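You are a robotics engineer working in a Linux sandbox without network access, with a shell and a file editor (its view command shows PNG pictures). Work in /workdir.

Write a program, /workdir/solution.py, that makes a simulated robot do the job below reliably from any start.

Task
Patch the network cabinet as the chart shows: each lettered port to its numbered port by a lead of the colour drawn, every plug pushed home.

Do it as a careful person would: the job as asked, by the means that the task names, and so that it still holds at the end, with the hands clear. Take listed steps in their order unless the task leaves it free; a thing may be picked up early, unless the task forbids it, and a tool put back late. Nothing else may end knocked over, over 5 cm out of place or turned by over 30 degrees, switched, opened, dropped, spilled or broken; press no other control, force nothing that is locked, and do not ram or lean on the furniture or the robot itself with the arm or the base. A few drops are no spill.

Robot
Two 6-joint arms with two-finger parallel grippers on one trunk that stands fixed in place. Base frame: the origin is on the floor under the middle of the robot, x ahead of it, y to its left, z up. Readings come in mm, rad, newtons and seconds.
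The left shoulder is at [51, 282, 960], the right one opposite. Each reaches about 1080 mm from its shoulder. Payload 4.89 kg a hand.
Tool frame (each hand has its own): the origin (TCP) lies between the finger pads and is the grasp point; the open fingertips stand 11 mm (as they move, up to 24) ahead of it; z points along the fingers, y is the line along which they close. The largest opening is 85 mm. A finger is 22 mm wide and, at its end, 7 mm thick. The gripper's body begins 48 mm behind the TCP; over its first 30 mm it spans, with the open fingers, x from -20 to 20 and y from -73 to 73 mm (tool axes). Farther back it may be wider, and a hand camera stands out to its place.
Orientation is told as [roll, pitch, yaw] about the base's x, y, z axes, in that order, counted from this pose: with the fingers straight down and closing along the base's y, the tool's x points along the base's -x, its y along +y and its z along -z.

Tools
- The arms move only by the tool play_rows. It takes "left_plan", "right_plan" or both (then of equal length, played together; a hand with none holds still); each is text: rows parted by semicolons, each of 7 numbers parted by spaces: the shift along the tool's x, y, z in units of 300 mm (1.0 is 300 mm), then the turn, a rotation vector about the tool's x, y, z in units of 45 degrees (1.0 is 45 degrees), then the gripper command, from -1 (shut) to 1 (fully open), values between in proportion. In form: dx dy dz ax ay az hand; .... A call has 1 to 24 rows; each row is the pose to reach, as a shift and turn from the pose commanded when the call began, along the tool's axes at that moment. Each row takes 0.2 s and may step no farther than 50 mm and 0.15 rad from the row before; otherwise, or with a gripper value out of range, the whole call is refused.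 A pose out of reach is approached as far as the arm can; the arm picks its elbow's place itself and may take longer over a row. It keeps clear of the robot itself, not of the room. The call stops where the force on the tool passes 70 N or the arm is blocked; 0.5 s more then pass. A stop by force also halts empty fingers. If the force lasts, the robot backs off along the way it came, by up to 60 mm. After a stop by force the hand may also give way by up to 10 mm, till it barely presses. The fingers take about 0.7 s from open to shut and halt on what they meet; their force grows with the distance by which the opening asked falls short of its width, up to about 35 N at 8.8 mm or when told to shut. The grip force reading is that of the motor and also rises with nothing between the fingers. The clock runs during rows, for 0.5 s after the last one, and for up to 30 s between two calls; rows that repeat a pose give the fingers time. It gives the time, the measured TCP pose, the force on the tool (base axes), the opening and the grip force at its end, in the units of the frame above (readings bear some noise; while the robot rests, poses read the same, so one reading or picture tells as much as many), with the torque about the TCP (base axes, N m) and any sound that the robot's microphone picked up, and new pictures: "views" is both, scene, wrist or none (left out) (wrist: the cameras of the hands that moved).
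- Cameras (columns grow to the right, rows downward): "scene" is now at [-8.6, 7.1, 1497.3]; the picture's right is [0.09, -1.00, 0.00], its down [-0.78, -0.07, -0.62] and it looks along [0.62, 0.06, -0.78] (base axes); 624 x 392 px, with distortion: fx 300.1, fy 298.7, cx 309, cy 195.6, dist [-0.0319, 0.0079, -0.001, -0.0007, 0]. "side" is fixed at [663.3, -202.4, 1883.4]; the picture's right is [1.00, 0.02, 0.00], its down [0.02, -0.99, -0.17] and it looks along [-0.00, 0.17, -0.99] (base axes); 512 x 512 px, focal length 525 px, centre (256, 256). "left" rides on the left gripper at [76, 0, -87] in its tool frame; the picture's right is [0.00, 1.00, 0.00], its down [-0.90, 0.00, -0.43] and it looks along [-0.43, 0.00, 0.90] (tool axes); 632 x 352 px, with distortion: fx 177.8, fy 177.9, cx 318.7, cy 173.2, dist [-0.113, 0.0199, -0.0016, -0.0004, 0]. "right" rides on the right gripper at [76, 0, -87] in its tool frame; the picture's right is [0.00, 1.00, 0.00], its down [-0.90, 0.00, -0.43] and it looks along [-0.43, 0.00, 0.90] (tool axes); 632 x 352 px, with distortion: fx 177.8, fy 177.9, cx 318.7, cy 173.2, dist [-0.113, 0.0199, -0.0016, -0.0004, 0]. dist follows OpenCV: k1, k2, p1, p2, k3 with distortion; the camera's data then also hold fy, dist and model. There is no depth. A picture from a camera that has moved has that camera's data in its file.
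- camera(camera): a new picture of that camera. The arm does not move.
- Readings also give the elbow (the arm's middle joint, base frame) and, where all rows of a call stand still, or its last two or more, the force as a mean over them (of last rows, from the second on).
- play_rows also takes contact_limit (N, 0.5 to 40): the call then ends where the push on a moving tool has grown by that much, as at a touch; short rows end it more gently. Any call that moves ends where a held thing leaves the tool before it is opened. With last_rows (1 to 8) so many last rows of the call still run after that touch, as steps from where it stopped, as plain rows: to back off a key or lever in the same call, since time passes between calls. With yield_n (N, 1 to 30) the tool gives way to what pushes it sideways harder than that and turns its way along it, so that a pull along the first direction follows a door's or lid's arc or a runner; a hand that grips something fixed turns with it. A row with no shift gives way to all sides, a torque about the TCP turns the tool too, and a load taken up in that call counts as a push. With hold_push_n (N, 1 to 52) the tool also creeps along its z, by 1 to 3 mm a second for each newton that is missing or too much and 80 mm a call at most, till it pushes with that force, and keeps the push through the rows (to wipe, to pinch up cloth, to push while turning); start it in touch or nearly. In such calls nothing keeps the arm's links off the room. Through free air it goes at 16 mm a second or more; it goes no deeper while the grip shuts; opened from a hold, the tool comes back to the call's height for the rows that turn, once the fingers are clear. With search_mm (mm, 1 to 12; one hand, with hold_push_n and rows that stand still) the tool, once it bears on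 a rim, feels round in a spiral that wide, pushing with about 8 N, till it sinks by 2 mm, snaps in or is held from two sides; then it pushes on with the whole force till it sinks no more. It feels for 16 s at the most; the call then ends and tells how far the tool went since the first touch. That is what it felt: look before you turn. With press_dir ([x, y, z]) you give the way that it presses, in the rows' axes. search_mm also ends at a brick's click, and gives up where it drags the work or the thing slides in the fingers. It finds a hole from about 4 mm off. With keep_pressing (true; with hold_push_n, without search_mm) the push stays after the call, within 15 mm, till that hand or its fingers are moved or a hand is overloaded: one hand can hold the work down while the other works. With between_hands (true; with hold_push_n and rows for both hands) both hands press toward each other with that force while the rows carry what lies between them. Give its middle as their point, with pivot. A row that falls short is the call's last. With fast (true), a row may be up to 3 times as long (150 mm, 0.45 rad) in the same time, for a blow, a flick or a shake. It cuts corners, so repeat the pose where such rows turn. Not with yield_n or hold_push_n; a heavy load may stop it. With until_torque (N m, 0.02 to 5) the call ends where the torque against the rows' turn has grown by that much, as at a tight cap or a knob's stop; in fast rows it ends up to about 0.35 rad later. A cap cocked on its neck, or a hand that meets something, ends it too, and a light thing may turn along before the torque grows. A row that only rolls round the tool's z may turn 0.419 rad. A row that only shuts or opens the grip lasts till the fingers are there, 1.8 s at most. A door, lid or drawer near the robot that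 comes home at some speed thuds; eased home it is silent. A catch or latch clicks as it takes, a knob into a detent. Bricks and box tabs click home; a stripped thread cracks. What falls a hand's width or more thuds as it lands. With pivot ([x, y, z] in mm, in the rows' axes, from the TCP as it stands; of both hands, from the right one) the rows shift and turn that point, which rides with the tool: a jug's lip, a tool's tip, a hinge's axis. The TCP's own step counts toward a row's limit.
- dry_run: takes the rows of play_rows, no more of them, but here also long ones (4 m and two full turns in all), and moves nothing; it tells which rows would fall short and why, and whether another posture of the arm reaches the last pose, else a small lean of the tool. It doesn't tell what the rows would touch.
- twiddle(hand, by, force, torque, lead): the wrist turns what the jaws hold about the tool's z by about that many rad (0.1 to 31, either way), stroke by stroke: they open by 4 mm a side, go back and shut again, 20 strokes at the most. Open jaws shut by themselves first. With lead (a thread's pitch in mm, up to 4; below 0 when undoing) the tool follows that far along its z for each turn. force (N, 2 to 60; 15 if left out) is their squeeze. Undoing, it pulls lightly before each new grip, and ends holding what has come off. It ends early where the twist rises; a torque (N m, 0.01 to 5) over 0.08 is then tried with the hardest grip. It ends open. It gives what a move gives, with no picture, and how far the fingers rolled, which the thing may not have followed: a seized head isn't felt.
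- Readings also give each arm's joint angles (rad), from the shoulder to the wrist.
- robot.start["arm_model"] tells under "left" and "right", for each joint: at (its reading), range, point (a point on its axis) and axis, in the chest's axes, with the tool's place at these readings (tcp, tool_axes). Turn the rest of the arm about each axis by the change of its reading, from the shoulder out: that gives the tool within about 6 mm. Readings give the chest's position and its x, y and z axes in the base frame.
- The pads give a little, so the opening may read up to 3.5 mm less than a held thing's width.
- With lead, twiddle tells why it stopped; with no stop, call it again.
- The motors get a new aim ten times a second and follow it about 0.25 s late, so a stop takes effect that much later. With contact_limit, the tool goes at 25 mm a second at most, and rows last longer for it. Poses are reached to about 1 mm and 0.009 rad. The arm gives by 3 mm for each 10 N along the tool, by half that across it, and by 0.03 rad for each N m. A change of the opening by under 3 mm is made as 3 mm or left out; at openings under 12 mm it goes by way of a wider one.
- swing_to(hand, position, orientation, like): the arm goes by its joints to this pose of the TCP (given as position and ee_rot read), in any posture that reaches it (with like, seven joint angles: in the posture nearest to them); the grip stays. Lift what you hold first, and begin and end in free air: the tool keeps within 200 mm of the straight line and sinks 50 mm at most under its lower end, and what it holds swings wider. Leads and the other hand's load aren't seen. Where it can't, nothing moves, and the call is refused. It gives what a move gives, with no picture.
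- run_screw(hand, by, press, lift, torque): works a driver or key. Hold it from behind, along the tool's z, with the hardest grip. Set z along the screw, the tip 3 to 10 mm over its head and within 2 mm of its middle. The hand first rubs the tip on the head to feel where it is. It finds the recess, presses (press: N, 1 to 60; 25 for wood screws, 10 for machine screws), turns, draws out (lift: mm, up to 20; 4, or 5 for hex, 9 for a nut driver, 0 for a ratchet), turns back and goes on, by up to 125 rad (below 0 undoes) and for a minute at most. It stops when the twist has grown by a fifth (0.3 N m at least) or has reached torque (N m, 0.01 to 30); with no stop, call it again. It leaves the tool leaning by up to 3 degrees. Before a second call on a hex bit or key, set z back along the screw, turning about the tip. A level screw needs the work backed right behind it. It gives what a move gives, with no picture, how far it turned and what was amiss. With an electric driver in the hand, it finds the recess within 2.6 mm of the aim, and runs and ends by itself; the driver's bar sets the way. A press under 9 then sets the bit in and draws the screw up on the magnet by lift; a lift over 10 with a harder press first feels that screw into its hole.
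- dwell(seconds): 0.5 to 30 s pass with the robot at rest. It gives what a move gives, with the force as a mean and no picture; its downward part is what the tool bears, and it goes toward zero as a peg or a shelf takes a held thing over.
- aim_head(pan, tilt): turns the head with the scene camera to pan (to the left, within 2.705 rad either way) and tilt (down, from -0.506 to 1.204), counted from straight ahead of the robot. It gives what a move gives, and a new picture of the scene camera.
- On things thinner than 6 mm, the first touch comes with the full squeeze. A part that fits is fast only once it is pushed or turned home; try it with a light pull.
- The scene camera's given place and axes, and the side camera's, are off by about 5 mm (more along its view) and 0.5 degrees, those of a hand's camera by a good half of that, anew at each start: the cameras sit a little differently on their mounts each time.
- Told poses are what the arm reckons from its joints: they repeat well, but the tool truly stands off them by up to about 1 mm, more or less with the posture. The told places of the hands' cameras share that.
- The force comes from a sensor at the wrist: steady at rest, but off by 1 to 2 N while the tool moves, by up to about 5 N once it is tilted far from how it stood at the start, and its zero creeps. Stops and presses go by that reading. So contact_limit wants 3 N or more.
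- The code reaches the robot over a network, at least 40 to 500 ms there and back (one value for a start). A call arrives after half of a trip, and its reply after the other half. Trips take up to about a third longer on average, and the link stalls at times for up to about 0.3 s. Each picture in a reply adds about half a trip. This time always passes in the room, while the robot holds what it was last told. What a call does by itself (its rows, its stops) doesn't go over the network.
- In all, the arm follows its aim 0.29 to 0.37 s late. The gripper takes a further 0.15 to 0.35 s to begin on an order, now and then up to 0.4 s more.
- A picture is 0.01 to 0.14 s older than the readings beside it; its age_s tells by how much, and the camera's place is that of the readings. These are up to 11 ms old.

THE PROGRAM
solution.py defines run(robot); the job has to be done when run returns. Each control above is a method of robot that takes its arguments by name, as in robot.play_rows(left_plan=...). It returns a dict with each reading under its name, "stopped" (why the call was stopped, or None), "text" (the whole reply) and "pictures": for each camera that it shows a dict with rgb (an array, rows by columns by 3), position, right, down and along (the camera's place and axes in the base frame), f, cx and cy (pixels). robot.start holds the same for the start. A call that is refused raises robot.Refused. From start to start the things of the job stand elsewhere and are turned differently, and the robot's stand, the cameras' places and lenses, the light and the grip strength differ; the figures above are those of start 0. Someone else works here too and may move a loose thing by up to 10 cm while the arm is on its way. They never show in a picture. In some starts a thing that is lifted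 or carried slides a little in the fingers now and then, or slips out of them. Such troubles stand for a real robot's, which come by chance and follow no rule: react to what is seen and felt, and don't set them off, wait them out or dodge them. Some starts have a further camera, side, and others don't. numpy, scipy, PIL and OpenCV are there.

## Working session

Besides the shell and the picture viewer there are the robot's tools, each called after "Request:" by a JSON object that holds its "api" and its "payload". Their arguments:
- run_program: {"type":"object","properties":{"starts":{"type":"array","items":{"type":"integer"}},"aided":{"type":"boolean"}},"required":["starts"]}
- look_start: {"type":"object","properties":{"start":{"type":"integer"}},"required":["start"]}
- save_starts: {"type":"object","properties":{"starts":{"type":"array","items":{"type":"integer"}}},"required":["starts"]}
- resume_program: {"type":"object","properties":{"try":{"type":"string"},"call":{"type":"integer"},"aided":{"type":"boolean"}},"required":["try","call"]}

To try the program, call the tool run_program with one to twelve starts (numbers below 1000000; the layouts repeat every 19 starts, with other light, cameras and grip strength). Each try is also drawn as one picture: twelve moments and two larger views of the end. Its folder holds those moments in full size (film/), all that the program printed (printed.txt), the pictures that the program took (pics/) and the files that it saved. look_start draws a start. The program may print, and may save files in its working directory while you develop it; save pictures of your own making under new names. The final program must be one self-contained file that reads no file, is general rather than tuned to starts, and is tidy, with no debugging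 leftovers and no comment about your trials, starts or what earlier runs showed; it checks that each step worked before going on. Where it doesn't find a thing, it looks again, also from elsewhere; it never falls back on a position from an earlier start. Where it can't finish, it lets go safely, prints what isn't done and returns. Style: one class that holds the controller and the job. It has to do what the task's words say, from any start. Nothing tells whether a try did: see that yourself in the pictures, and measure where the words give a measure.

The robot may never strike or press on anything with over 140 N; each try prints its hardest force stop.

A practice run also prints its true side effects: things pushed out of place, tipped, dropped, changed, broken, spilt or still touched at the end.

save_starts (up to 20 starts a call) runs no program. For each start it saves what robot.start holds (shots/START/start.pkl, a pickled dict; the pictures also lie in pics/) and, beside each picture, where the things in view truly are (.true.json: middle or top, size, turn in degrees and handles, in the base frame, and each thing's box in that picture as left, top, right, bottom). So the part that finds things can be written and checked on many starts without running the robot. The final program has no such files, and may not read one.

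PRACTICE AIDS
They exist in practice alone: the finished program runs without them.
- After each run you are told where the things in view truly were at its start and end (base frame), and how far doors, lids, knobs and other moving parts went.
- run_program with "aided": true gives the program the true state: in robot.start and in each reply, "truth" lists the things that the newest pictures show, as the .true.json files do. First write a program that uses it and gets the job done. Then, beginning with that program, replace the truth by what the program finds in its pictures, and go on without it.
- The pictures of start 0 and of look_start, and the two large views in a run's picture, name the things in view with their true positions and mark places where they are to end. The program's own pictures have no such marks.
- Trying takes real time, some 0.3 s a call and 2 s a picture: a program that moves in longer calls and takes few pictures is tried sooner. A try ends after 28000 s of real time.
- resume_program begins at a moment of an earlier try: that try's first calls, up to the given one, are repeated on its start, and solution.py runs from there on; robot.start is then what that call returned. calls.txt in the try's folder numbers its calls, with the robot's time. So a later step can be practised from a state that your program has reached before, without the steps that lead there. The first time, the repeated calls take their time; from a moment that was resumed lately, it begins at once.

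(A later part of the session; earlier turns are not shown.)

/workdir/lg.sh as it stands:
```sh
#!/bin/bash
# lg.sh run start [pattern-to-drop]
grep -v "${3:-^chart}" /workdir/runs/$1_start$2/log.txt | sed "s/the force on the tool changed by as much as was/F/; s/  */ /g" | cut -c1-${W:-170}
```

```bash
cd /workdir && ls && wc -l src/* && cat src/p9_job.py
```

```text
build.sh
cabs.pkl
crop.py
dev.py
devsol.py
dl.py
ev.sh
ex.py
far.pkl
final.py
fit.pkl
ins.py
lg.sh
lib0.py
mont.py
pc.py
pics
pk.py
plugs.pkl
pm.py
prr.py
runs
scen_drag.py
scen_far.py
scen_pin.py
shots
sm.py
solution.py
src
src_009
src_010
src_013
start0
t1.py
t10.py
t11.py
t12.py
t13.py
t14.py
t15.py
t16.py
t17.py
t17b.py
t18.py
t19.py
t2.py
t20.py
t21.py
t3.py
t4.py
t5.py
t6.py
t7.py
t8.py
t9.py
top.py
tri.py
v
vis.py
   59 src/p0_head.py
  122 src/p1_geom.py
   66 src/p2_chart.py
   47 src/p3_cab.py
   69 src/p4_ports.py
  167 src/p5_plugs.py
  128 src/p6_arm.py
   40 src/p7_plan.py
  680 src/p9_job.py
 1378 total


# ---------------------------------------------------------------- the controller and the job

class Patcher:
    def __init__(self, robot):
        self.robot = robot
        self.reading = robot.start
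        self.aim = {hand: self.pose(hand) for hand in ("left", "right")}
        self.opening = {"left": WIDE, "right": WIDE}
        self.mount = np.zeros(6)
        self.cabinet = None
        self.links = []         # what the chart asks for, in the order of work
        self.filled = {}        # port: colour of the plug that is home in it
        self.loose = []         # the plugs that were last seen on the bench
        self.sites = []         # the poses in which plugs lay at first
        self.tried = []         # the places where the fingers have failed
        self.held = None        # the held plug's frame in the tool's
        self.on_side = False    # whether the held plug lay on its side
        self.snags = self.tips = 0
        self.asides = []        # how far off the fingers' middle the camera has seen held plugs

    # ------------------------------------------------------------ moving and sensing

    def pose(self, hand="right"):
        angles = self.reading[hand + "_ee_rot"]
        return np.array(self.reading[hand + "_position"], float), turn("xyz", angles) @ TOOL_DOWN

    def force(self):
        return np.array(self.reading["right_force"], float) @ self.cabinet[1]

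    def snapped(self):
        return "snap" in str(self.reading.get("heard"))

    def play(self, poses, hand="right", pressing=False, **options):
        """Play one call's rows and keep track of the commanded pose; False if they weren't finished."""
        position, axes = self.aim[hand]
        rows = [[*(p - position) @ axes / 300, *Rotation.from_matrix(axes.T @ a).as_rotvec() / (np.pi / 4),
                 self.opening[hand] / 42.5 - 1] for p, a in poses]
        plan = ";".join(" ".join(f"{value:.5f}" for value in row) for row in rows)
        try:
            self.reading = self.robot.play_rows(**{hand + "_plan": plan}, **options)
        except self.robot.Refused as refusal:
            print("A move was refused:", refusal)
            return False
        measured, asked = self.pose(hand), poses[-1]
        if "left the tool" in str(self.reading["stopped"]):
            self.held = None
        if self.reading.get("heard") and not self.snapped(): log('  heard', self.reading["heard"])  # DEV
        if (self.reading["stopped"] or np.linalg.norm(measured[0] - asked[0]) > 20
                or angle_between(measured, asked) > 0.2):
            log('  !! stop', str(self.reading["stopped"]).split('): ')[-1][:48], 'at', self.cabinet and in_frame(self.cabinet, measured[0]).round(), 'off', (measured[0] - asked[0]).round(), self.reading["t"])  # DEV
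            self.aim[hand] = measured
            return False
        self.aim[hand] = asked if pressing else between(asked, measured, 0.4)
        return True

    def move(self, *waypoints, step=48.0, hand="right", **options):
        poses = path_rows([self.aim[hand], *waypoints], step)
        while poses:
            poses = path_rows([self.aim[hand], poses[0]], min(1.5 * step, 48.0)) + poses[1:]
            if not self.play(poses[:24], hand, **options):
                return False
            poses = poses[24:]
        return True

    def set_opening(self, width):
        self.opening["right"] = width
        self.play([self.aim["right"]])

    def look(self):
        _v = self.robot.camera(camera="right"); log('  pic', picname(), in_frame(self.cabinet, self.pose()[0]).round()); return make_view(_v["pictures"]["right"], self.mount)  # DEV
        return make_view(self.robot.camera(camera="right")["pictures"]["right"], self.mount)

    def height(self, pose):
        return pose[0][2] - self.cabinet[0][2]

    def lifted(self, pose, height):
        return raised(pose, max(height - self.height(pose), 0))

    def travel(self, target):
        """Go to a pose, by way of a height that is clear of the cabinet and its loops."""
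        over = [self.lifted(pose, 200) for pose in (self.aim["right"], target)]
        way = [self.lifted(self.aim["right"], 130), *route(*over), self.lifted(target, 130), target]
        return self.move(*way)

    def look_at(self, spot, heading=None, distance=300.0):
        """A steep picture of a spot of the bench, in the cabinet's frame, from the side that the cabinet isn't on."""
        point = in_base(self.cabinet, [*spot[:2], 0])
        if heading is None:
            outward = heading_of(point - ARM_BASE)
            heading = outward + np.clip(wrap(heading_of(in_base(self.cabinet, [110, 0, 0]) - point) - outward), -2.6, 2.4)
        axes = tool_axes(heading)
        pose = point - axes @ (CAMERA_SEAT + distance * np.array([-0.14, 0, 1])), axes
        self.opening["right"] = WIDE
        self.travel(within_reach(self.lifted(within_reach(pose, 0.45, point), 170)))
        return self.look()

    def withdraw(self):
        """Take the right hand up and out of the head's view of the bench."""
        self.opening["right"] = WIDE
        self.travel((np.array([480.0, -380.0, self.cabinet[0][2] + 400]), tool_axes(0.3)))

    # ------------------------------------------------------------ the chart and the cabinet

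    def learn_chart(self):
        """Park the left arm out of the way, and read the chart till two pictures agree."""
        readings = [read_chart(make_view(self.robot.start["pictures"]["scene"]))]
        position, axes = self.pose("left")
        self.move((np.r_[position[:2], 1250], axes), hand="left")
        for park in ([340, 430, 1380], [420, 420, 1350], [280, 520, 1380]):
            self.move((np.array(park, float), axes), hand="left")
            for pan, tilt in ((0.6, 0.75), (0.8, 0.65), (0.45, 0.6), (0.2, 0.8), (-0.4, 0.7)):
                chart = read_chart(make_view(self.robot.aim_head(pan=pan, tilt=tilt)["pictures"]["scene"]))
                log('chart', picname('scene'), park, pan, chart is not None, readings[0] is not None)  # DEV
                if chart and chart in readings:
                    return chart
                readings.append(chart)
        return next(filter(None, readings), None)

    def facing(self):
        return heading_of(self.cabinet[1][:, 0])

    def open_ports(self):
        return [port for port in range(len(PORTS)) if port not in self.filled]

    def face_views(self, rough, ports):
        """Four pictures of some ports, from the front and from both sides."""
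        along, height = np.mean(PORTS[ports, 1]), 60 if self.filled else 0
        views = []
        self.opening["right"] = WIDE
        for camera, skew, lean in (([-150, 0, 190], 0, 0.1), ([-170, -70, 135], 0.5, 0.55),
                                   ([-170, 0, 125], 0, 0.6), ([-170, 70, 135], -0.5, 0.55)):
            axes = tool_axes(heading_of(rough[1][:, 0]) + skew, lean)
            pose = in_base(rough, np.add(camera, [0, along, height])) - axes @ CAMERA_SEAT, axes
            self.move(pose) if views else self.travel(pose)
            views.append(self.look())
        return views

    def measure_cabinet(self, rough):
        """Refine a rough frame of the cabinet from its open ports; False if they aren't there."""
        ports = self.open_ports()
        fit = fit_cabinet(self.face_views(rough, ports), rough, ports, self.mount, 0.2 if self.links else 4.0)
        log('cabinet', fit and (in_frame(self.cabinet, fit[0][0]), round(heading_of(fit[0][1][:, 0]) - self.facing(), 3), fit[1][:3]))  # DEV
        if fit:
            self.cabinet, self.mount = fit
            dump('cab.pkl', fit)  # DEV
        return bool(fit)

    def locate_cabinet(self, views=()):
        """Find the cabinet in the given pictures, else in new ones from the head, and measure it."""
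        bench = self.cabinet[0][2] if self.cabinet else USUAL_BENCH_HEIGHT
        for pan, tilt in ((0.1, 0.85), (0.4, 0.8), (-0.3, 0.8), (0.0, 0.6), (0.0, 1.0)):
            found = views and find_cabinet(views, bench)
            if found:
                rough = found[0], turn("z", found[1])
                self.cabinet = self.cabinet or rough
                if self.measure_cabinet(rough):
                    return True
            if self.cabinet:
                self.withdraw()
            views = [make_view(self.robot.aim_head(pan=pan, tilt=tilt)["pictures"]["scene"])]
        return False

    def seated_plug(self, port):
        return in_base(self.cabinet, PORTS[port] + [HOME_DEPTH - NOSE[1, 0], 0, 0]), self.cabinet[1]

    def shows_plug(self, view, port):
        top = in_base(self.seated_plug(port), grid([-8, -2, 4], [-3, 3], [BOOT[1, 2]]))
        return sample(view.masks[self.filled[port]], project(view, top)).mean() > 0.5

    def check_cabinet(self, view):
        """Measure the cabinet anew if a picture doesn't show it where it was."""
        ports = self.open_ports()
        frame, agreeing = track_cabinet(view, self.cabinet, ports)
        slide = np.abs(in_frame(self.cabinet, in_base(frame, PORTS[ports])) - PORTS[ports]).max(0)
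        plugs = sum(self.shows_plug(view, port) for port in self.filled)
        log('  track', agreeing, 'of', len(ports), 'plugs', plugs, slide[:2])  # DEV
        lost = agreeing + plugs < 0.5 * len(PORTS)
        if lost or slide[0] > 3.5 or slide[1] > 2.2:
            if not self.measure_cabinet(self.cabinet) and lost:
                self.locate_cabinet()

    # ------------------------------------------------------------ finding plugs

    def local(self, plug):
        return in_frame(self.cabinet, plug.pose[0])

    def plugs_in(self, view, colour):
        """The loose plugs of a colour in a picture, leaving out those that are home in a port."""
        seated = [PORTS[port] + [[-34, -6, -5], [0, 6, 5]] for port in self.filled if self.filled[port] == colour]
        return [plug for plug in find_plugs(view, self.cabinet, colour)
                if not behind(view, self.cabinet, plug.pose[0], seated)]

    def all_plugs_in(self, view):
        return [plug for colour in range(len(COLOURS)) for plug in self.plugs_in(view, colour)]

    def survey(self, colours):
        """Look over the bench till it has shown a lead for each of the colours."""
        seen, needed = [], 2 * np.bincount(colours, minlength=len(COLOURS))
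        for count, spot in enumerate(SURVEY_SPOTS):
            seen += self.all_plugs_in(self.look_at(spot))
            self.loose = confirmed(seen)
            if count >= 4 and all(sum(plug.colour == colour for plug in self.loose) >= number
                                  for colour, number in enumerate(needed)):
                break
        log('survey', count + 1, np.bincount([p.colour for p in self.loose], minlength=4), sorted((p.colour, *self.local(p)[:2].round().astype(int).tolist()) for p in self.loose))  # DEV

    def look_beside(self, link, back, beside):
        """A picture of the bench in front of the cabinet, on the free side of a link's lower port."""
        return self.look_at((back, PORTS[link.lower, 1] + beside * link.side), self.facing(), 270.0)

    def inspect(self, link):
        """Bring the cabinet and the plugs round a link's landing zone up to date."""
        views = [self.look_beside(link, -100, beside) for beside in (150, 50)]
        self.check_cabinet(views[1])
        seen = confirmed([plug for view in views for plug in self.all_plugs_in(view)])
        self.loose = distinct([plug for plug in self.loose if not in_zone(self.local(plug), link, 30)
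                               and all(np.linalg.norm(plug.pose[0] - new.pose[0]) > 25 for new in seen)] + seen)

    def tries_near(self, point, within):
        return sum(np.linalg.norm(point - place) < within for place in self.tried)

    def waiting(self):
        return [link for link in self.links if link.lower not in self.filled and link.upper not in self.filled]

    def ranked_plugs(self, link):
        """The loose plugs of a link's colour, the best to use for it first."""
        def cost(plug):
            grip = next(self.grips(plug), None)
            return (leeway(self.local(plug), links) + (grip.cost if grip else 5.0)
                    + self.tries_near(plug.pose[0], 25))

        links = [link] + [other for other in self.waiting() if other is not link]
        return sorted((plug for plug in self.loose if plug.colour == link.colour), key=cost)

    def best_end(self, plug, side):
        """Look at a plug's lead and choose the end to lift it by, with the other end on that side."""
        def cost(end):
            grip = next(self.grips(end), None)
            log('  cand', self.local(end)[:2].round(), round(end.score, 2), 'side', end.side, grip and (grip.direct, round(grip.cost, 2), round(crowding([view], end.pose, grip), 2)), end is nearest or end is nearest.mate)  # DEV
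            return ((8 * crowding([view], end.pose, grip) + 2 * grip.cost if grip else 8) + 4 * (1 - end.score)
                    + 3 * (end.side == -side) + 5 * (end is not nearest and end is not nearest.mate)
                    + 1.5 * self.tries_near(end.pose[0], 25))

        place, axes = plug.pose
        view = self.look_at(in_frame(self.cabinet, place - 70 * axes[:, 0]))
        found = [end for end in self.plugs_in(view, plug.colour) if np.linalg.norm(end.pose[0] - place) < 140]
        self.loose = found + [other for other in self.loose
                              if other.colour != plug.colour or np.linalg.norm(other.pose[0] - place) > 135]
        for end in found:
            others = [other for other in found if other is not end]
            arrivals, end.side = follow_cable(view, self.cabinet, end.colour, end.pose, others)
            end.mate = others[np.argmax(arrivals)] if others else None
        nearest = min(found, key=lambda end: np.linalg.norm(end.pose[0] - place) - 50 * end.score, default=None)
        return min(found, key=cost, default=None)

    def mate_in(self, view, link, port):
        """The plug in a picture at the other end of the lead that runs to a port."""
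        plugs = [plug for plug in self.plugs_in(view, link.colour)
                 if np.linalg.norm(self.local(plug) - PORTS[port]) < 380]
        arrivals, _ = follow_cable(view, self.cabinet, link.colour, self.seated_plug(port), plugs)
        costs = [min(-arrival, 30) + np.linalg.norm(plug.pose[0] - link.landed) / 10 + 20 * (1 - plug.score)
< truncated lines 335-471 >
...                                      for place in places))

    def lift_lead(self):
        """Lift the held lead till it hangs free.  If it catches on a loop, draw it aside and let go."""
        start = self.aim["right"]
        if self.gently(*route(self.lifted(start, 150), self.lifted(start, CARRY_HEIGHT))):
            return True
        self.snags += 1
        x, y, _ = in_frame(self.cabinet, start[0])
        beside = y - PORTS[list(self.filled), 1]
        if self.holding() and x < 30 and any(abs(beside) < 240) and self.snags % 4:
            log('  snag')  # DEV
            position, axes = raised(start, 45 - self.height(start))
            self.move((position, axes), step=25, contact_limit=20)
            self.gently(within_reach((position + 70 * np.sign(beside.mean()) * self.cabinet[1][:, 1], axes)))
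            self.put_down()
        return False

    def bring_lead(self, site):
        """Bring the held lead over a site on the bench, and lower it with its other plug beside it."""
        if not (self.holding() and self.lift_lead()):
            return False
        self.move(*route(self.aim["right"], self.holding_at(site, LAYING_PATH[0])), step=30)
        return self.carry(site, *LAYING_PATH[1:])

    def tip_over(self):
        """Roll the hand so far that a plug that is held on its side falls flat, and let go."""
        upright, place = self.aim["right"], in_frame(self.cabinet, self.held_pose()[0])
        origin = in_base(self.cabinet, [*place[:2], 38])
        poses = [self.holding_at((origin, self.cabinet[1] @ turn("zy", [heading, -1.1])), [0, 0, 0])
                 for heading in (-np.pi / 2, np.pi / 2)]
        poses = sorted((pose for pose in poses if reaches(pose) and clearance(self.cabinet, pose) > 10),
                       key=lambda pose: angle_between(pose, upright))
        log('  tip', len(poses), self.tips)  # DEV
        if poses:
            self.move(self.lifted(upright, 60), poses[self.tips % len(poses)], contact_limit=12)
            self.tips += 1
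            self.let_go()
            self.move(self.lifted(self.aim["right"], 150), self.lifted(upright, 200))

    def put_down(self):
        """Lower the held plug straight down till it rests on something, and let go."""
        if self.holding() and self.on_side:
            self.tip_over()
        if self.holding():
            self.move(raised(self.aim["right"], min(FINGERTIP + 4 - self.height(self.aim["right"]), 0)),
                      step=10, contact_limit=5)
        self.let_go()

    def lay_lead(self, plug, site):
        """Lay the held lead on a site with its plugs apart, and note where it lies."""
        log('  stage', plug.side, in_frame(self.cabinet, site[0])[:2].round())  # DEV
        if self.bring_lead(site) or self.bring_lead(site):
            for other in self.plugs_in(self.look(), plug.colour)[::-1]:
                x, y, _ = in_frame(site, other.pose[0])
                if abs(x) < 80 and 15 < abs(y) < 100 and other.score > 0.6:
                    plug.side = np.sign(y)
                    log('  mate', round(x), round(y))  # DEV
            self.carry(site, [0, -25 * plug.side, 40])
        self.leave_lead(plug)

    def leave_lead(self, plug):
        if self.holding():
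            place, axes = self.held_pose()
            plug.pose = np.r_[place[:2], self.cabinet[0][2] + 6], turn("z", heading_of(axes[:, 0]))
        self.loose += [plug, SimpleNamespace(**{**vars(plug), "pose": nudged(plug.pose, [0, 60 * plug.side, 0])})]
        self.put_down()

    def pick_up(self, plug):
        """Take a loose lead by a plug.  True if that is held so that it can go into a port."""
        ready = self.take(plug)
        if self.holding():
            self.loose = [other for other in self.loose if other is not plug and other is not plug.mate]
        return ready

    def room_at(self, site, plug, links):
        """How far a plug's lead would lie from the other leads on a site; 0 if the site won't do."""
        lead = in_base(site, grid(np.linspace(-150, 25, 8), [-25 * plug.side, 40 * plug.side], [0]))
        ends = [nudged(site, [0, beside * plug.side, 6]) for beside in (-25, 40)]
        bench = np.vstack([in_base(first, grid([-70, 25], [-12, 12], [0])) for first in self.sites]
                          + [in_base(self.cabinet, grid([-120], [-150, 150], [0]))])
        bench = cv2.convexHull(bench[:, :2].astype(np.float32))
        if (any(in_zone(end, link, 10) for end in in_frame(self.cabinet, lead[-4:]) for link in links)
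                or any(cv2.pointPolygonTest(bench, tuple(point[:2]), False) < 0 for point in lead[-8:])
                or gaps_to_cabinet(self.cabinet, lead).min() < 20
                or not all(grip and grip.direct for grip in (plan_grip(self.cabinet, end) for end in ends))):
            return 0.0
        taken = [(in_base(other.pose, grid(np.linspace(-160, 25, 12), [0], [0])), 0)
                 for other in self.loose if other is not plug and other is not plug.mate]
        taken += [(in_base(self.cabinet, grid([-120, -80, -40], [PORTS[port, 1]], [0])), 70) for port in self.filled]
        gaps = [np.linalg.norm(lead[:, None] - points, axis=2).min() - sway for points, sway in taken]
        return np.clip(min(gaps, default=np.inf), 1.0, 60.0)

    def free_site(self, plug, links=()):
        """The roomiest site for a plug's lead outside the links' landing zones, and the room on it."""
        sites = [raised(site, -self.height(site)) for site in self.sites]
        sites += [nudged(self.cabinet, [-65, along, 0]) for along in range(-240, 241, 40)]
        rooms = [self.room_at(site, plug, links) for site in sites]
        return max(zip(sites, rooms), key=lambda pair: pair[1] * (1 - np.linalg.norm(pair[0][0] - ARM_BASE) / 4000))

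    def clear_zone(self, link):
        """Move the leads that lie in a link's landing zone away, all but the one that it will use."""
        for _ in range(3):
            self.inspect(link)
            own = self.ranked_plugs(link)[:2]
            blocking = [plug for plug in self.loose if in_zone(self.local(plug), link)
                        and all(plug is not other for other in own) and self.tries_near(plug.pose[0], 25) < 2]
            log('  zone', [(p.colour, *self.local(p)[:2].round().tolist()) for p in blocking])  # DEV
            plug = blocking and self.best_end(blocking[0], 0)
            site, room = self.free_site(plug, self.waiting()) if plug else (None, 0)
            if room < 15:
                return
            log('PARK', COLOURS[plug.colour], in_frame(self.cabinet, site[0]).round(), self.reading["t"])  # DEV
            self.pick_up(plug)
            if self.holding():
                self.lay_lead(plug, site)

    # ------------------------------------------------------------ plugging in

    def port_pose(self, port, shift):
        """The tool pose that has the held plug's tip at a port's mouth, plus a shift."""
        return self.holding_at(self.cabinet, PORTS[port] + shift - [NOSE[1, 0], 0, 0])

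    def tip_offset(self, port):
        return in_frame(self.cabinet, in_base(self.held_pose(), [NOSE[1, 0], 0, 0])) - PORTS[port]

    def push(self, port, shift, rest):
        """Push the held plug on in small steps, giving way sideways.  True once it snaps home."""
        shift = np.array(shift, float)
        _l = []  # DEV
        for _ in range(30):
            self.move(self.port_pose(port, shift), step=3, pressing=True)
            if not self.holding():
                return self.snapped()
            force, tip = self.force() - rest, self.tip_offset(port)
            _l.append(f'{tip[0]:.0f}:{-force[0]:.0f}')  # DEV
            on_rim = -force[0] > 10 and tip[0] < 3
            if self.snapped() or on_rim or -force[0] > 32 or tip[0] > HOME_DEPTH + 6:
                break
            shift += [np.interp(-force[0], [3, 12], [3.0, 1.5]), *np.clip(0.15 * force[1:], -0.5, 0.5)]
        log('  push', ' '.join(_l), tip.round(1), force.round(), self.snapped())  # DEV
        return self.snapped()

    def plug_in(self, port):
        """Put the held plug, which is just in front of a port, home in it; else draw it back."""
        aside = -np.clip(np.median(self.asides[-5:]), -2.5, 2.5)
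        if self.move(self.port_pose(port, [-6, aside, 0]), step=8, contact_limit=10) and self.holding():
            rest = self.force()
            if self.push(port, [-2, aside, 0], rest):
                return True
            if self.holding() and -4 < self.tip_offset(port)[0] < 4:
                self.move(self.port_pose(port, [-2, aside, 0]))
                self.play([self.aim["right"]] * 2, hold_push_n=10, search_mm=5, press_dir=self.held[1][:, 0].tolist())
                self.aim["right"] = self.pose()
                log('  search', self.holding() and self.tip_offset(port).round(1), self.reading.get("heard"))  # DEV
                if self.snapped() or (self.holding() and self.tip_offset(port)[0] > 3
                                      and self.push(port, self.tip_offset(port), rest)):
                    return True
        if self.holding():
            self.move(self.port_pose(port, self.tip_offset(port) * [0, 1, 1] - [25, 0, 0]), step=5)
        return False

    def seat(self, port, colour):
        """Plug the held plug in, and let go of it if it went home."""
        if not self.plug_in(port):
            return False
        self.filled[port] = colour
        if self.holding():
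            self.move(self.port_pose(port, self.tip_offset(port)))
        self.let_go()
        return True

    # ------------------------------------------------------------ the job

    def beside(self, link, back, distance):
        """A site on the bench that faces the cabinet, so far to the free side of a link's lower port."""
        edge = max([PORTS[link.lower, 1] * link.side] + [PORTS[port, 1] * link.side - PITCH for port in self.filled])
        return in_base(self.cabinet, [back, (edge + distance) * link.side, 0]), self.cabinet[1]

    def choose_plug(self, link):
        for attempt in range(5):
            if attempt == 3 or not self.ranked_plugs(link):
                self.survey([other.colour for other in self.waiting()])
            ranked = self.ranked_plugs(link)
            plug = ranked and self.best_end(ranked[0], link.side)
            if plug or not ranked:
                return plug
        return None

    def start_lead(self, link):
        """One go at putting a lead's first plug into the lower port."""
        self.clear_zone(link)
        plug = self.choose_plug(link)
        ready = plug and self.pick_up(plug)
        if not self.holding():
            return
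        site = self.beside(link, -55, (75, 90, 75, 110)[link.landings % 4])
        link.landed = in_base(site, [0, 35 * link.side, 0])
        if ready and plug.side == link.side and self.bring_lead(site):
            if self.carry(site, [5, 0, PORTS[link.lower, 2]]) and self.carry(self.cabinet, PORTS[link.lower] - [47, 0, 0]):
                link.landings += 1
                view = self.look()
                kept, clear = self.grip_has_kept(view, link.colour), self.mate_is_clear(view, link)
                if (kept or link.landings > 2) and (clear or link.landings > 4) and self.seat(link.lower, link.colour):
                    return
            self.carry(site, [0, 0, 60])
        self.lay_lead(plug, self.free_site(plug)[0])

    def finish_lead(self, link, attempt):
        """One go at putting the free plug of a half patched lead into its port."""
        done, port = (link.lower, link.upper) if link.lower in self.filled else (link.upper, link.lower)
        plug = self.find_mate(link, done)
        ready = plug and self.take(plug)
        if not self.holding():
            return
        if (self.gently(within_reach(self.lifted(self.aim["right"], 150))) and ready
                and self.carry(self.cabinet, [*PORTS[port, :2] - [70, 0], 145], PORTS[port] - [47, 0, 0])
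                and (self.grip_has_kept(self.look(), link.colour) or attempt > 2) and self.seat(port, link.colour)):
            return
        site = self.beside(link, -70, (120, 145)[attempt % 2])
        link.landed = site[0]
        if self.holding():
            self.gently(within_reach(self.lifted(self.aim["right"], 160)))
            self.carry(site, [0, 0, 140], [0, 0, 30])
        self.put_down()

    def is_done(self, link):
        return link.lower in self.filled and link.upper in self.filled

    def patch(self, link):
        for _ in range(12):
            if any(link is other for other in self.waiting()):
                log('LOWER', link.lower, COLOURS[link.colour], link.side, self.reading["t"])  # DEV
                self.start_lead(link)
        for attempt in range(8):
            if (link.lower in self.filled) != (link.upper in self.filled):
                log('UPPER', link.upper, self.reading["t"])  # DEV
                self.finish_lead(link, attempt)

    def check_plugs(self):
        """Strike out the ports that the pictures show to be open after all."""
        views = self.face_views(self.cabinet, list(self.filled))
        gaping = [spot_ports(view, self.cabinet, list(self.filled), 3) for view in views]
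        log('check', [sum(self.shows_plug(v, p) for v in views) for p in sorted(self.filled)], [list(g) for g in gaping])  # DEV
        for port in list(self.filled):
            if (sum(port in spots for spots in gaping) > 1
                    and sum(self.shows_plug(view, port) for view in views) < len(views) - 1):
                del self.filled[port]

    def work(self):
        chart = self.learn_chart()
        if not chart:
            print("Not done: the chart could not be read.")
            return
        pictures = self.robot.start["pictures"]
        if not self.locate_cabinet([make_view(pictures[name]) for name in ("scene", "right", "left")]):
            print("Not done: the cabinet could not be found.")
            return
        self.robot.aim_head(pan=0.0, tilt=0.85)  # DEV
        self.survey([colour for _, _, colour in chart])
        self.sites = [plug.pose for plug in self.loose]
        self.links = plan_links(chart, [(plug.colour, self.local(plug)) for plug in self.loose])
        log('plan', [(l.lower, l.side) for l in self.links])  # DEV
        for _ in range(2):
            for link in self.links:
                self.patch(link)
                if not self.is_done(link): break  # DEV
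            if self.filled:
                self.check_plugs()
            break  # DEV
            if all(map(self.is_done, self.links)):
                break
        self.withdraw()
        for link in self.links:
            if not self.is_done(link):
                print(f"Not done: {LETTERS[link.upper - 8]} to {link.lower + 1} ({COLOURS[link.colour]}).")
        print(len(self.filled), self.reading["t"])  # DEV


def run(robot):
    Patcher(robot).work()
```

```bash
cd /workdir && cat scen_pin.py && for s in 72 34 53 15; do echo == $s; ./lg.sh 015 $s | tail -40 | cut -c1-220; done
```

```text
def run(robot):
    j = Patcher(robot)
    chart = j.learn_chart()
    j.locate_cabinet([make_view(robot.start["pictures"][n]) for n in ("scene", "right", "left")])
    robot.aim_head(pan=0.0, tilt=0.85)
    j.links = plan_links(chart, [])
    mode = int(robot.start["pictures"]["scene"]["rgb"].sum()) % 2
    x, y = ((-86, -123), (-55, -91))[mode]
    p = min(j.plugs_in(j.look_at((-30, -160)), GREEN), key=lambda p: np.hypot(*(j.local(p)[:2] - [x, y])))
    log('LOWER', mode)
    p.mate = None; j.pick_up(p); f0 = j.force()
    axes = j.aim['right'][1]; h = (230, 90)[mode]
    j.gently(j.lifted(j.aim['right'], (160, 50)[mode]), (in_base(j.cabinet, [(-15, -50)[mode], (-170, -150)[mode], h]), axes))
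    for k in range(26):
        h += 8
        j.move((in_base(j.cabinet, [-15 - max(130 - h, 0) * .8, -170, h]), axes), step=8, contact_limit=25); log(' F', h, (j.force() - f0).round(0), j.reading.get('heard') or '')
        if k % 4 == 0: j.look()
        if np.linalg.norm(j.force() - f0) > 33 or not j.holding(): break
    j.look()
    j.gently(j.lifted(j.aim['right'], 420))
    p.side = (-1, 1)[mode]; j.lay_lead(p, nudged(j.cabinet, [-65, -20, 0]))
    j.look_at((-100, -20)); j.measure_cabinet(j.cabinet)
== 72
 !! stop None at [ -20. -163. 302.] off [ -8. -4. -40.] 102.5
 F 342 [ 1. 1. -12.] 
 !! stop None at [ -20. -162. 306.] off [ -8. -4. -44.] 103.5
 F 350 [ 0. 1. -11.] 
 !! stop None at [ -21. -162. 307.] off [ -9. -5. -51.] 104.5
 F 358 [ 1. 0. -11.] 
 !! stop None at [ -21. -161. 310.] off [ -9. -5. -56.] 105.6
 F 366 [ 0. 0. -11.] 
 pic #12 [ -21. -161. 310.]
 !! stop None at [ -21. -160. 315.] off [-10. -5. -59.] 107.0
 F 374 [ 1. 1. -10.] 
 !! stop None at [ -22. -160. 316.] off [-10. -6. -66.] 108.0
 F 382 [ 1. 1. -10.] 
 !! stop None at [ -22. -159. 319.] off [-11. -6. -71.] 109.0
 F 390 [ 1. 1. -12.] 
 !! stop None at [ -23. -159. 328.] off [-11. -6. -70.] 110.1
 F 398 [ 0. -0. -0.] 
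 pic #13 [ -23. -159. 328.]
 !! stop None at [ -23. -159. 327.] off [-12. -7. -79.] 111.4
 F 406 [-0. -0. -1.] 
 !! stop None at [ -23. -158. 330.] off [-13. -7. -84.] 112.5
 F 414 [ 0. -0. -0.] 
 !! stop None at [ -24. -158. 332.] off [-13. -7. -90.] 113.5
 F 422 [-0. -0. -1.] 
 !! stop None at [ -24. -157. 335.] off [-14. -7. -95.] 114.5
 F 430 [ 0. -0. -1.] 
 pic #14 [ -24. -157. 335.]
 !! stop None at [ -24. -156. 337.] off [ -15. -8. -101.] 116.0
 F 438 [-0. -0. -1.] 
 pic #15 [ -24. -156. 337.]
 !! stop None at [ -26. -155. 341.] off [ -1. -1. -79.] 117.4
 stage -1 [-65. -20.]
 pic #16 [-72. -20. 80.]
 mate 1 -36
 pic #17 [-66. -17. 213.]
 pic #18 [-66. -0. 112.]
 pic #19 [-73. -17. 101.]
 pic #20 [-58. -0. 96.]
 pic #21 [-74. 17. 100.]
cabinet (array([-1.03, 0.76, -0.04]), -0.006, array([-0.89, -0.18, -0.72]))
== 34
 !! stop None at [ -20. -162. 303.] off [ -8. -4. -39.] 78.8
 F 342 [ 0. 1. -11.] 
 !! stop None at [ -20. -162. 306.] off [ -8. -4. -44.] 80.1
 F 350 [ 1. 1. -10.] 
 !! stop None at [ -20. -162. 309.] off [ -8. -4. -49.] 81.3
 F 358 [ 1. 1. -10.] 
 !! stop None at [ -21. -162. 311.] off [ -9. -6. -55.] 82.5
 F 366 [ 1. 1. -10.] 
 pic #12 [ -21. -162. 311.]
 !! stop None at [ -22. -161. 315.] off [-10. -6. -59.] 84.0
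 F 374 [ 1. 1. -10.] 
 !! stop None at [ -22. -161. 316.] off [-10. -6. -66.] 85.1
 F 382 [ 1. 1. -11.] 
 !! stop None at [ -22. -160. 319.] off [-11. -6. -71.] 86.2
 F 390 [ 1. 1. -12.] 
 !! stop None at [ -22. -160. 326.] off [-11. -6. -72.] 87.3
 F 398 [ 0. 0. -1.] 
 pic #13 [ -22. -160. 326.]
 !! stop None at [ -22. -159. 327.] off [-12. -6. -79.] 88.8
 F 406 [ 0. 0. -1.] 
 !! stop None at [ -24. -159. 330.] off [-12. -7. -84.] 89.9
 F 414 [ 0. 0. -1.] 
 !! stop None at [ -24. -158. 332.] off [-13. -7. -90.] 91.0
 F 422 [-0. -0. -1.] 
 !! stop None at [ -24. -158. 335.] off [-13. -8. -95.] 92.1
 F 430 [ 0. -0. -1.] 
 pic #14 [ -24. -158. 335.]
 !! stop None at [ -24. -157. 337.] off [ -14. -8. -101.] 93.7
 F 438 [ 0. -0. -1.] 
 pic #15 [ -24. -157. 337.]
 !! stop None at [ -25. -156. 343.] off [ -1. -0. -77.] 95.2
 stage -1 [-65. -20.]
 pic #16 [-72. -21. 81.]
 mate 5 -32
 pic #17 [-66. -16. 213.]
 pic #18 [-66. -0. 111.]
 pic #19 [-73. -17. 101.]
 pic #20 [-58. 0. 96.]
 pic #21 [-73. 17. 100.]
cabinet (array([-0.71, 0.51, -0.14]), -0.006, array([ 0.78, 1.33, -1.96]))
== 53
 F 114 [-0. 0. -1.] 
 F 122 [-0. 1. -0.] 
 F 130 [0. 0. 0.] 
 pic #9 [ -15. -170. 130.]
 F 138 [ 0. 1. -0.] 
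 F 146 [ 0. 1. -1.] 
 F 154 [ 0. 0. -0.] 
 F 162 [-0. 0. -1.] 
 pic #10 [ -15. -170. 162.]
 F 170 [ 0. 0. -0.] 
 F 178 [ 0. 0. -0.] 
 F 186 [-0. 1. -1.] 
 F 194 [ 0. -0. -0.] 
 pic #11 [ -15. -170. 194.]
 F 202 [ 0. 0. -0.] 
 F 210 [-0. 0. 0.] 
 F 218 [ 0. 0. -0.] 
 F 226 [ 0. 1. -1.] 
 pic #12 [ -15. -170. 226.]
 F 234 [ 0. 0. -0.] 
 F 242 [-0. 0. -0.] 
 F 250 [ 0. -0. -0.] 
 F 258 [ 0. 0. -0.] 
 pic #13 [ -15. -170. 258.]
 F 266 [-0. 0. -0.] 
 F 274 [ 0. -0. -0.] 
 F 282 [-0. -0. -1.] 
 F 290 [-0. 0. -0.] 
 pic #14 [ -15. -170. 290.]
 F 298 [ 0. 0. -0.] 
 pic #15 [ -15. -170. 297.]
 !! stop None at [ -15. -169. 334.] off [ -1. -0. -86.] 80.0
 stage 1 [-65. -20.]
 pic #16 [-70. -20. 81.]
 pic #17 [-67. -17. 213.]
 pic #18 [-66. -0. 111.]
 pic #19 [-73. -17. 101.]
 pic #20 [-58. 0. 97.]
 pic #21 [-73. 17. 101.]
cabinet (array([ 0. , 0.38, -0.03]), -0.001, array([-2.15, -0.2 , -3.02]))
== 15
 F 114 [-1. -0. -0.] 
 F 122 [-1. 0. -0.] 
 F 130 [-0. -0. -1.] 
 pic #9 [ -15. -170. 130.]
 F 138 [-0. -1. -0.] 
 F 146 [ 0. 0. -0.] 
 F 154 [-1. 0. -1.] 
 F 162 [ 0. 0. -1.] 
 pic #10 [ -15. -170. 162.]
 F 170 [ 0. -0. -1.] 
 F 178 [-0. -0. -1.] 
 F 186 [-0. 0. -1.] 
 F 194 [-0. -0. -1.] 
 pic #11 [ -15. -170. 194.]
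 F 202 [ 0. 0. -0.] 
 F 210 [ 0. -0. -0.] 
 F 218 [-0. -0. 0.] 
 F 226 [-0. -0. -1.] 
 pic #12 [ -15. -170. 226.]
 F 234 [-0. -0. -1.] 
 F 242 [-0. -0. -1.] 
 F 250 [-0. -0. -0.] 
 F 258 [-0. 0. -1.] 
 pic #13 [ -15. -171. 258.]
 F 266 [-0. -0. -1.] 
 F 274 [ 0. 0. -0.] 
 F 282 [-0. -0. -1.] 
 F 290 [-0. -0. -0.] 
 pic #14 [ -15. -170. 290.]
 F 298 [-0. -0. -1.] 
 pic #15 [ -15. -170. 298.]
 !! stop None at [ -16. -169. 358.] off [ -1. -1. -62.] 110.8
 stage 1 [-65. -20.]
 pic #16 [-70. -20. 79.]
 pic #17 [-65. -17. 213.]
 pic #18 [-65. -0. 111.]
 pic #19 [-73. -17. 101.]
 pic #20 [-58. 0. 96.]
 pic #21 [-74. 17. 100.]
cabinet (array([-0.26, 0.19, -0.03]), -0.002, array([-3.58, -0.14, 2.07]))
```

```bash
cd /workdir && sed -n 255,400p src/p9_job.py
```

```text
        nearest = min(found, key=lambda end: np.linalg.norm(end.pose[0] - place) - 50 * end.score, default=None)
        return min(found, key=cost, default=None)

    def mate_in(self, view, link, port):
        """The plug in a picture at the other end of the lead that runs to a port."""
        plugs = [plug for plug in self.plugs_in(view, link.colour)
                 if np.linalg.norm(self.local(plug) - PORTS[port]) < 380]
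        arrivals, _ = follow_cable(view, self.cabinet, link.colour, self.seated_plug(port), plugs)
        costs = [min(-arrival, 30) + np.linalg.norm(plug.pose[0] - link.landed) / 10 + 20 * (1 - plug.score)
                 + 40 * any(same_plug(plug, other) for other in self.loose) for plug, arrival in zip(plugs, arrivals)]
        log('  mates', [(self.local(p)[:2].round().tolist(), round(heading_of(self.cabinet[1].T @ p.pose[1][:, 0]), 2), round(p.score, 2), round(max(a, -99), 1), round(c)) for p, a, c in zip(plugs, arrivals, costs) if c < 70])  # DEV
        return plugs[np.argmin(costs)] if plugs and min(costs) < 48 else None

    def find_mate(self, link, port):
        for count, spot in enumerate(((-100, 70), (-100, 190), (-190, 120), (-60, -30), (0, 180), (-170, -60))):
            view = self.look_beside(link, *spot)
            if count == 0:
                self.check_cabinet(view)
            mate = self.mate_in(view, link, port)
            if mate:
                return mate
        return None

    def mate_is_clear(self, view, link):
        """Whether the other plug of the held lead has come to lie on the free side, easy to grip."""
        for plug in self.plugs_in(view, link.colour):
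            x, y, _ = self.local(plug)
            beside = (y - PORTS[link.lower, 1]) * link.side
            grip = x < -15 and 60 < beside < 240 and plan_grip(self.cabinet, plug.pose)
            if plug.score > .6 and abs(y - PORTS[link.lower, 1]) > 12: log('  landed', round(x), round(beside), round(heading_of(self.cabinet[1].T @ plug.pose[1][:, 0]), 2), round(plug.score, 2), grip and round(crowding([view], plug.pose, grip), 2))  # DEV
            usual = beside > 85 and plug.pose[1][:, 0] @ self.cabinet[1][:, 0] > 0.5
            if (grip and (usual or link.landings > 2) and crowding([view], plug.pose, grip) < 0.18
                    and not any(same_plug(plug, other) for other in self.loose)):
                link.landed = plug.pose[0]
                return True
        return False

    # ------------------------------------------------------------ gripping

    def grips(self, plug):
        return filter(None, (plan_grip(self.cabinet, plug.pose, along) for along in GRIP_PLACES))

    def pose_over(self, plug):
        """The nearest pose over a plug, facing its way, that is within reach and clear of the cabinet."""
        place, axes = plug.pose[0], tool_axes(heading_of(plug.pose[1][:, 0]), 0.15)
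        for distance in range(80, 250, 15):
            pose = untwisted(within_reach((in_base(plug.pose, [-9, 0, distance]), axes), 0.25, place), 2.8)
            if clearance(self.cabinet, pose) > 12:
                break
        return pose

    def examine(self, plug):
        """Look at a plug from beside and from over it.  Gives it with its exact pose, and the pictures."""
        def exposure(pose):
            x, y, _ = in_frame(self.cabinet, pose[0])
            return x - 0.5 * abs(y) + 0.1 * self.height(pose)

        above = self.pose_over(plug)
        sides = [raised(nudged(above, [0, side, 0]), rise) for side in (-80, 80) for rise in (25, 70, 115)]
        sides = [side for side in sides if way_is_free(self.cabinet, side, above, 11)]
        self.opening["right"] = SNUG + 5
        self.travel(min(sides, key=exposure, default=raised(above, 40)))
        views = [self.look()]
        self.move(above, contact_limit=10)
        views.append(self.look())
        seen = [other for view in views for other in self.plugs_in(view, plug.colour) if same_plug(plug, other, 22)]
        if not seen:
            log('  not there')  # DEV
            return None, views
        close = min(seen, key=lambda other: np.linalg.norm(other.pose[0] - plug.pose[0]) - 300 * other.weight)
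        close.pose, misfit = fit_plug(views, plug.colour, close.pose, [5, 5, 3, 0.3, 0.2, 0.3])
        log('  fit', self.local(close).round(1), Rotation.from_matrix(self.cabinet[1].T @ close.pose[1]).as_euler('xyz'), round(misfit, 2))  # DEV
        if self.height(close.pose) < 8.5 and abs(close.pose[1][2, 0]) < 0.09:
            close.pose = (np.r_[close.pose[0][:2], self.cabinet[0][2] + 6],
                          turn("z", heading_of(close.pose[1][:, 0])))
        return close, views

    def take(self, plug):
        """Grip a plug where the fingers have room.  True if it is held so that it can go into a port."""
        def cost(grip):
            return (10 * crowding(views, close.pose, grip) + grip.cost + 0.2 * GRIP_PLACES.index(grip.along)
                    + (not grip.direct) + 1.5 * self.tries_near(in_base(close.pose, [grip.along, 0, 0]), 4))

        close, views = self.examine(plug)
        grip = close and min(self.grips(close), key=cost, default=None)
        if not grip:
            self.tried += [plug.pose[0]] * 3
            return False
        self.opening["right"] = grip.opening
        if not way_is_free(self.cabinet, self.aim["right"], backed_off(grip.pose, 60), 4):
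            self.travel(backed_off(grip.pose, 60))
        if self.move(backed_off(grip.pose, 60), backed_off(grip.pose, 25), step=20, contact_limit=10):
            self.move(backed_off(grip.pose, 15), grip.pose, step=5, contact_limit=6)
        middle = in_base(close.pose, [grip.along, 0, 0])
        short = in_frame(self.pose(), grip.pose[0])[2]
        if short < 6:
            self.set_opening(0)
        tool, width = self.pose(), self.reading["right_gripper_width"]
        nose = close.pose[1][:, 0] @ tool[1]
        axes = turn("y", np.clip(np.arctan2(nose[2], -nose[0]), -0.1, 0.45) - np.pi)
        self.held = in_frame(tool, middle) * [1, 0, 1] - grip.along * axes[:, 0], axes
        self.on_side = abs(grip.along) < 15 and 11 < width < 12.7
        log('  grip', width, 'along', grip.along, 'skew', grip.skew, self.held[0].round(1), round(nose[2], 2), grip.direct, 'short', round(short, 1), 'crowd', round(crowding(views, close.pose, grip), 2))  # DEV
        if not 1 < width < 17:
            self.tried.append(middle)
            self.let_go()
        return self.holding() and grip.direct and 13 < width < 15 and short < 3.5

    def holding(self):
        return self.held is not None and self.reading["right_gripper_width"] > 1

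    def held_pose(self):
        tool = self.pose()
        return in_base(tool, self.held[0]), tool[1] @ self.held[1]

    def grip_has_kept(self, view, colour):
        """False if a picture clearly shows that the held plug has slid or tipped in the fingers."""
        expected = self.held_pose()
        found, misfit = fit_plug([view], colour, expected, [3, 1, 0.01, 0.001, 0.2, 0.001])
        ahead, aside, _ = in_frame(expected, found[0])
        tilt = found[1][:, 0] @ expected[1][:, 2]
        log('  inhand', np.array([ahead, aside]), 'tilt', round(tilt, 3), round(misfit, 2))  # DEV
        if misfit < 0.55 or not self.asides:
            self.asides.append(aside)
        return misfit > 0.45 or abs(ahead) < 3.5 and abs(tilt) < 0.17

    def let_go(self):
        """Open round the held plug and draw the fingers away from it."""
        self.held = None
        self.set_opening(max(24, self.reading["right_gripper_width"] + 6))
        self.move(backed_off(self.aim["right"], 40), step=15)

    # ------------------------------------------------------------ carrying and laying leads

    def holding_at(self, frame, place):
        """The tool pose that has the held plug's boot at a place of a frame, along its axes."""
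        axes = frame[1] @ self.held[1].T
        return in_base(frame, place) - axes @ self.held[0], axes

    def gently(self, *waypoints):
        """Move with the held plug; False if it catches or is lost."""
        return self.move(*waypoints, step=25, contact_limit=8) and self.holding()

    def carry(self, frame, *places):
        return self.holding() and self.gently(*(within_reach(self.holding_at(frame, place), 0.2)
                                                for place in places))
```

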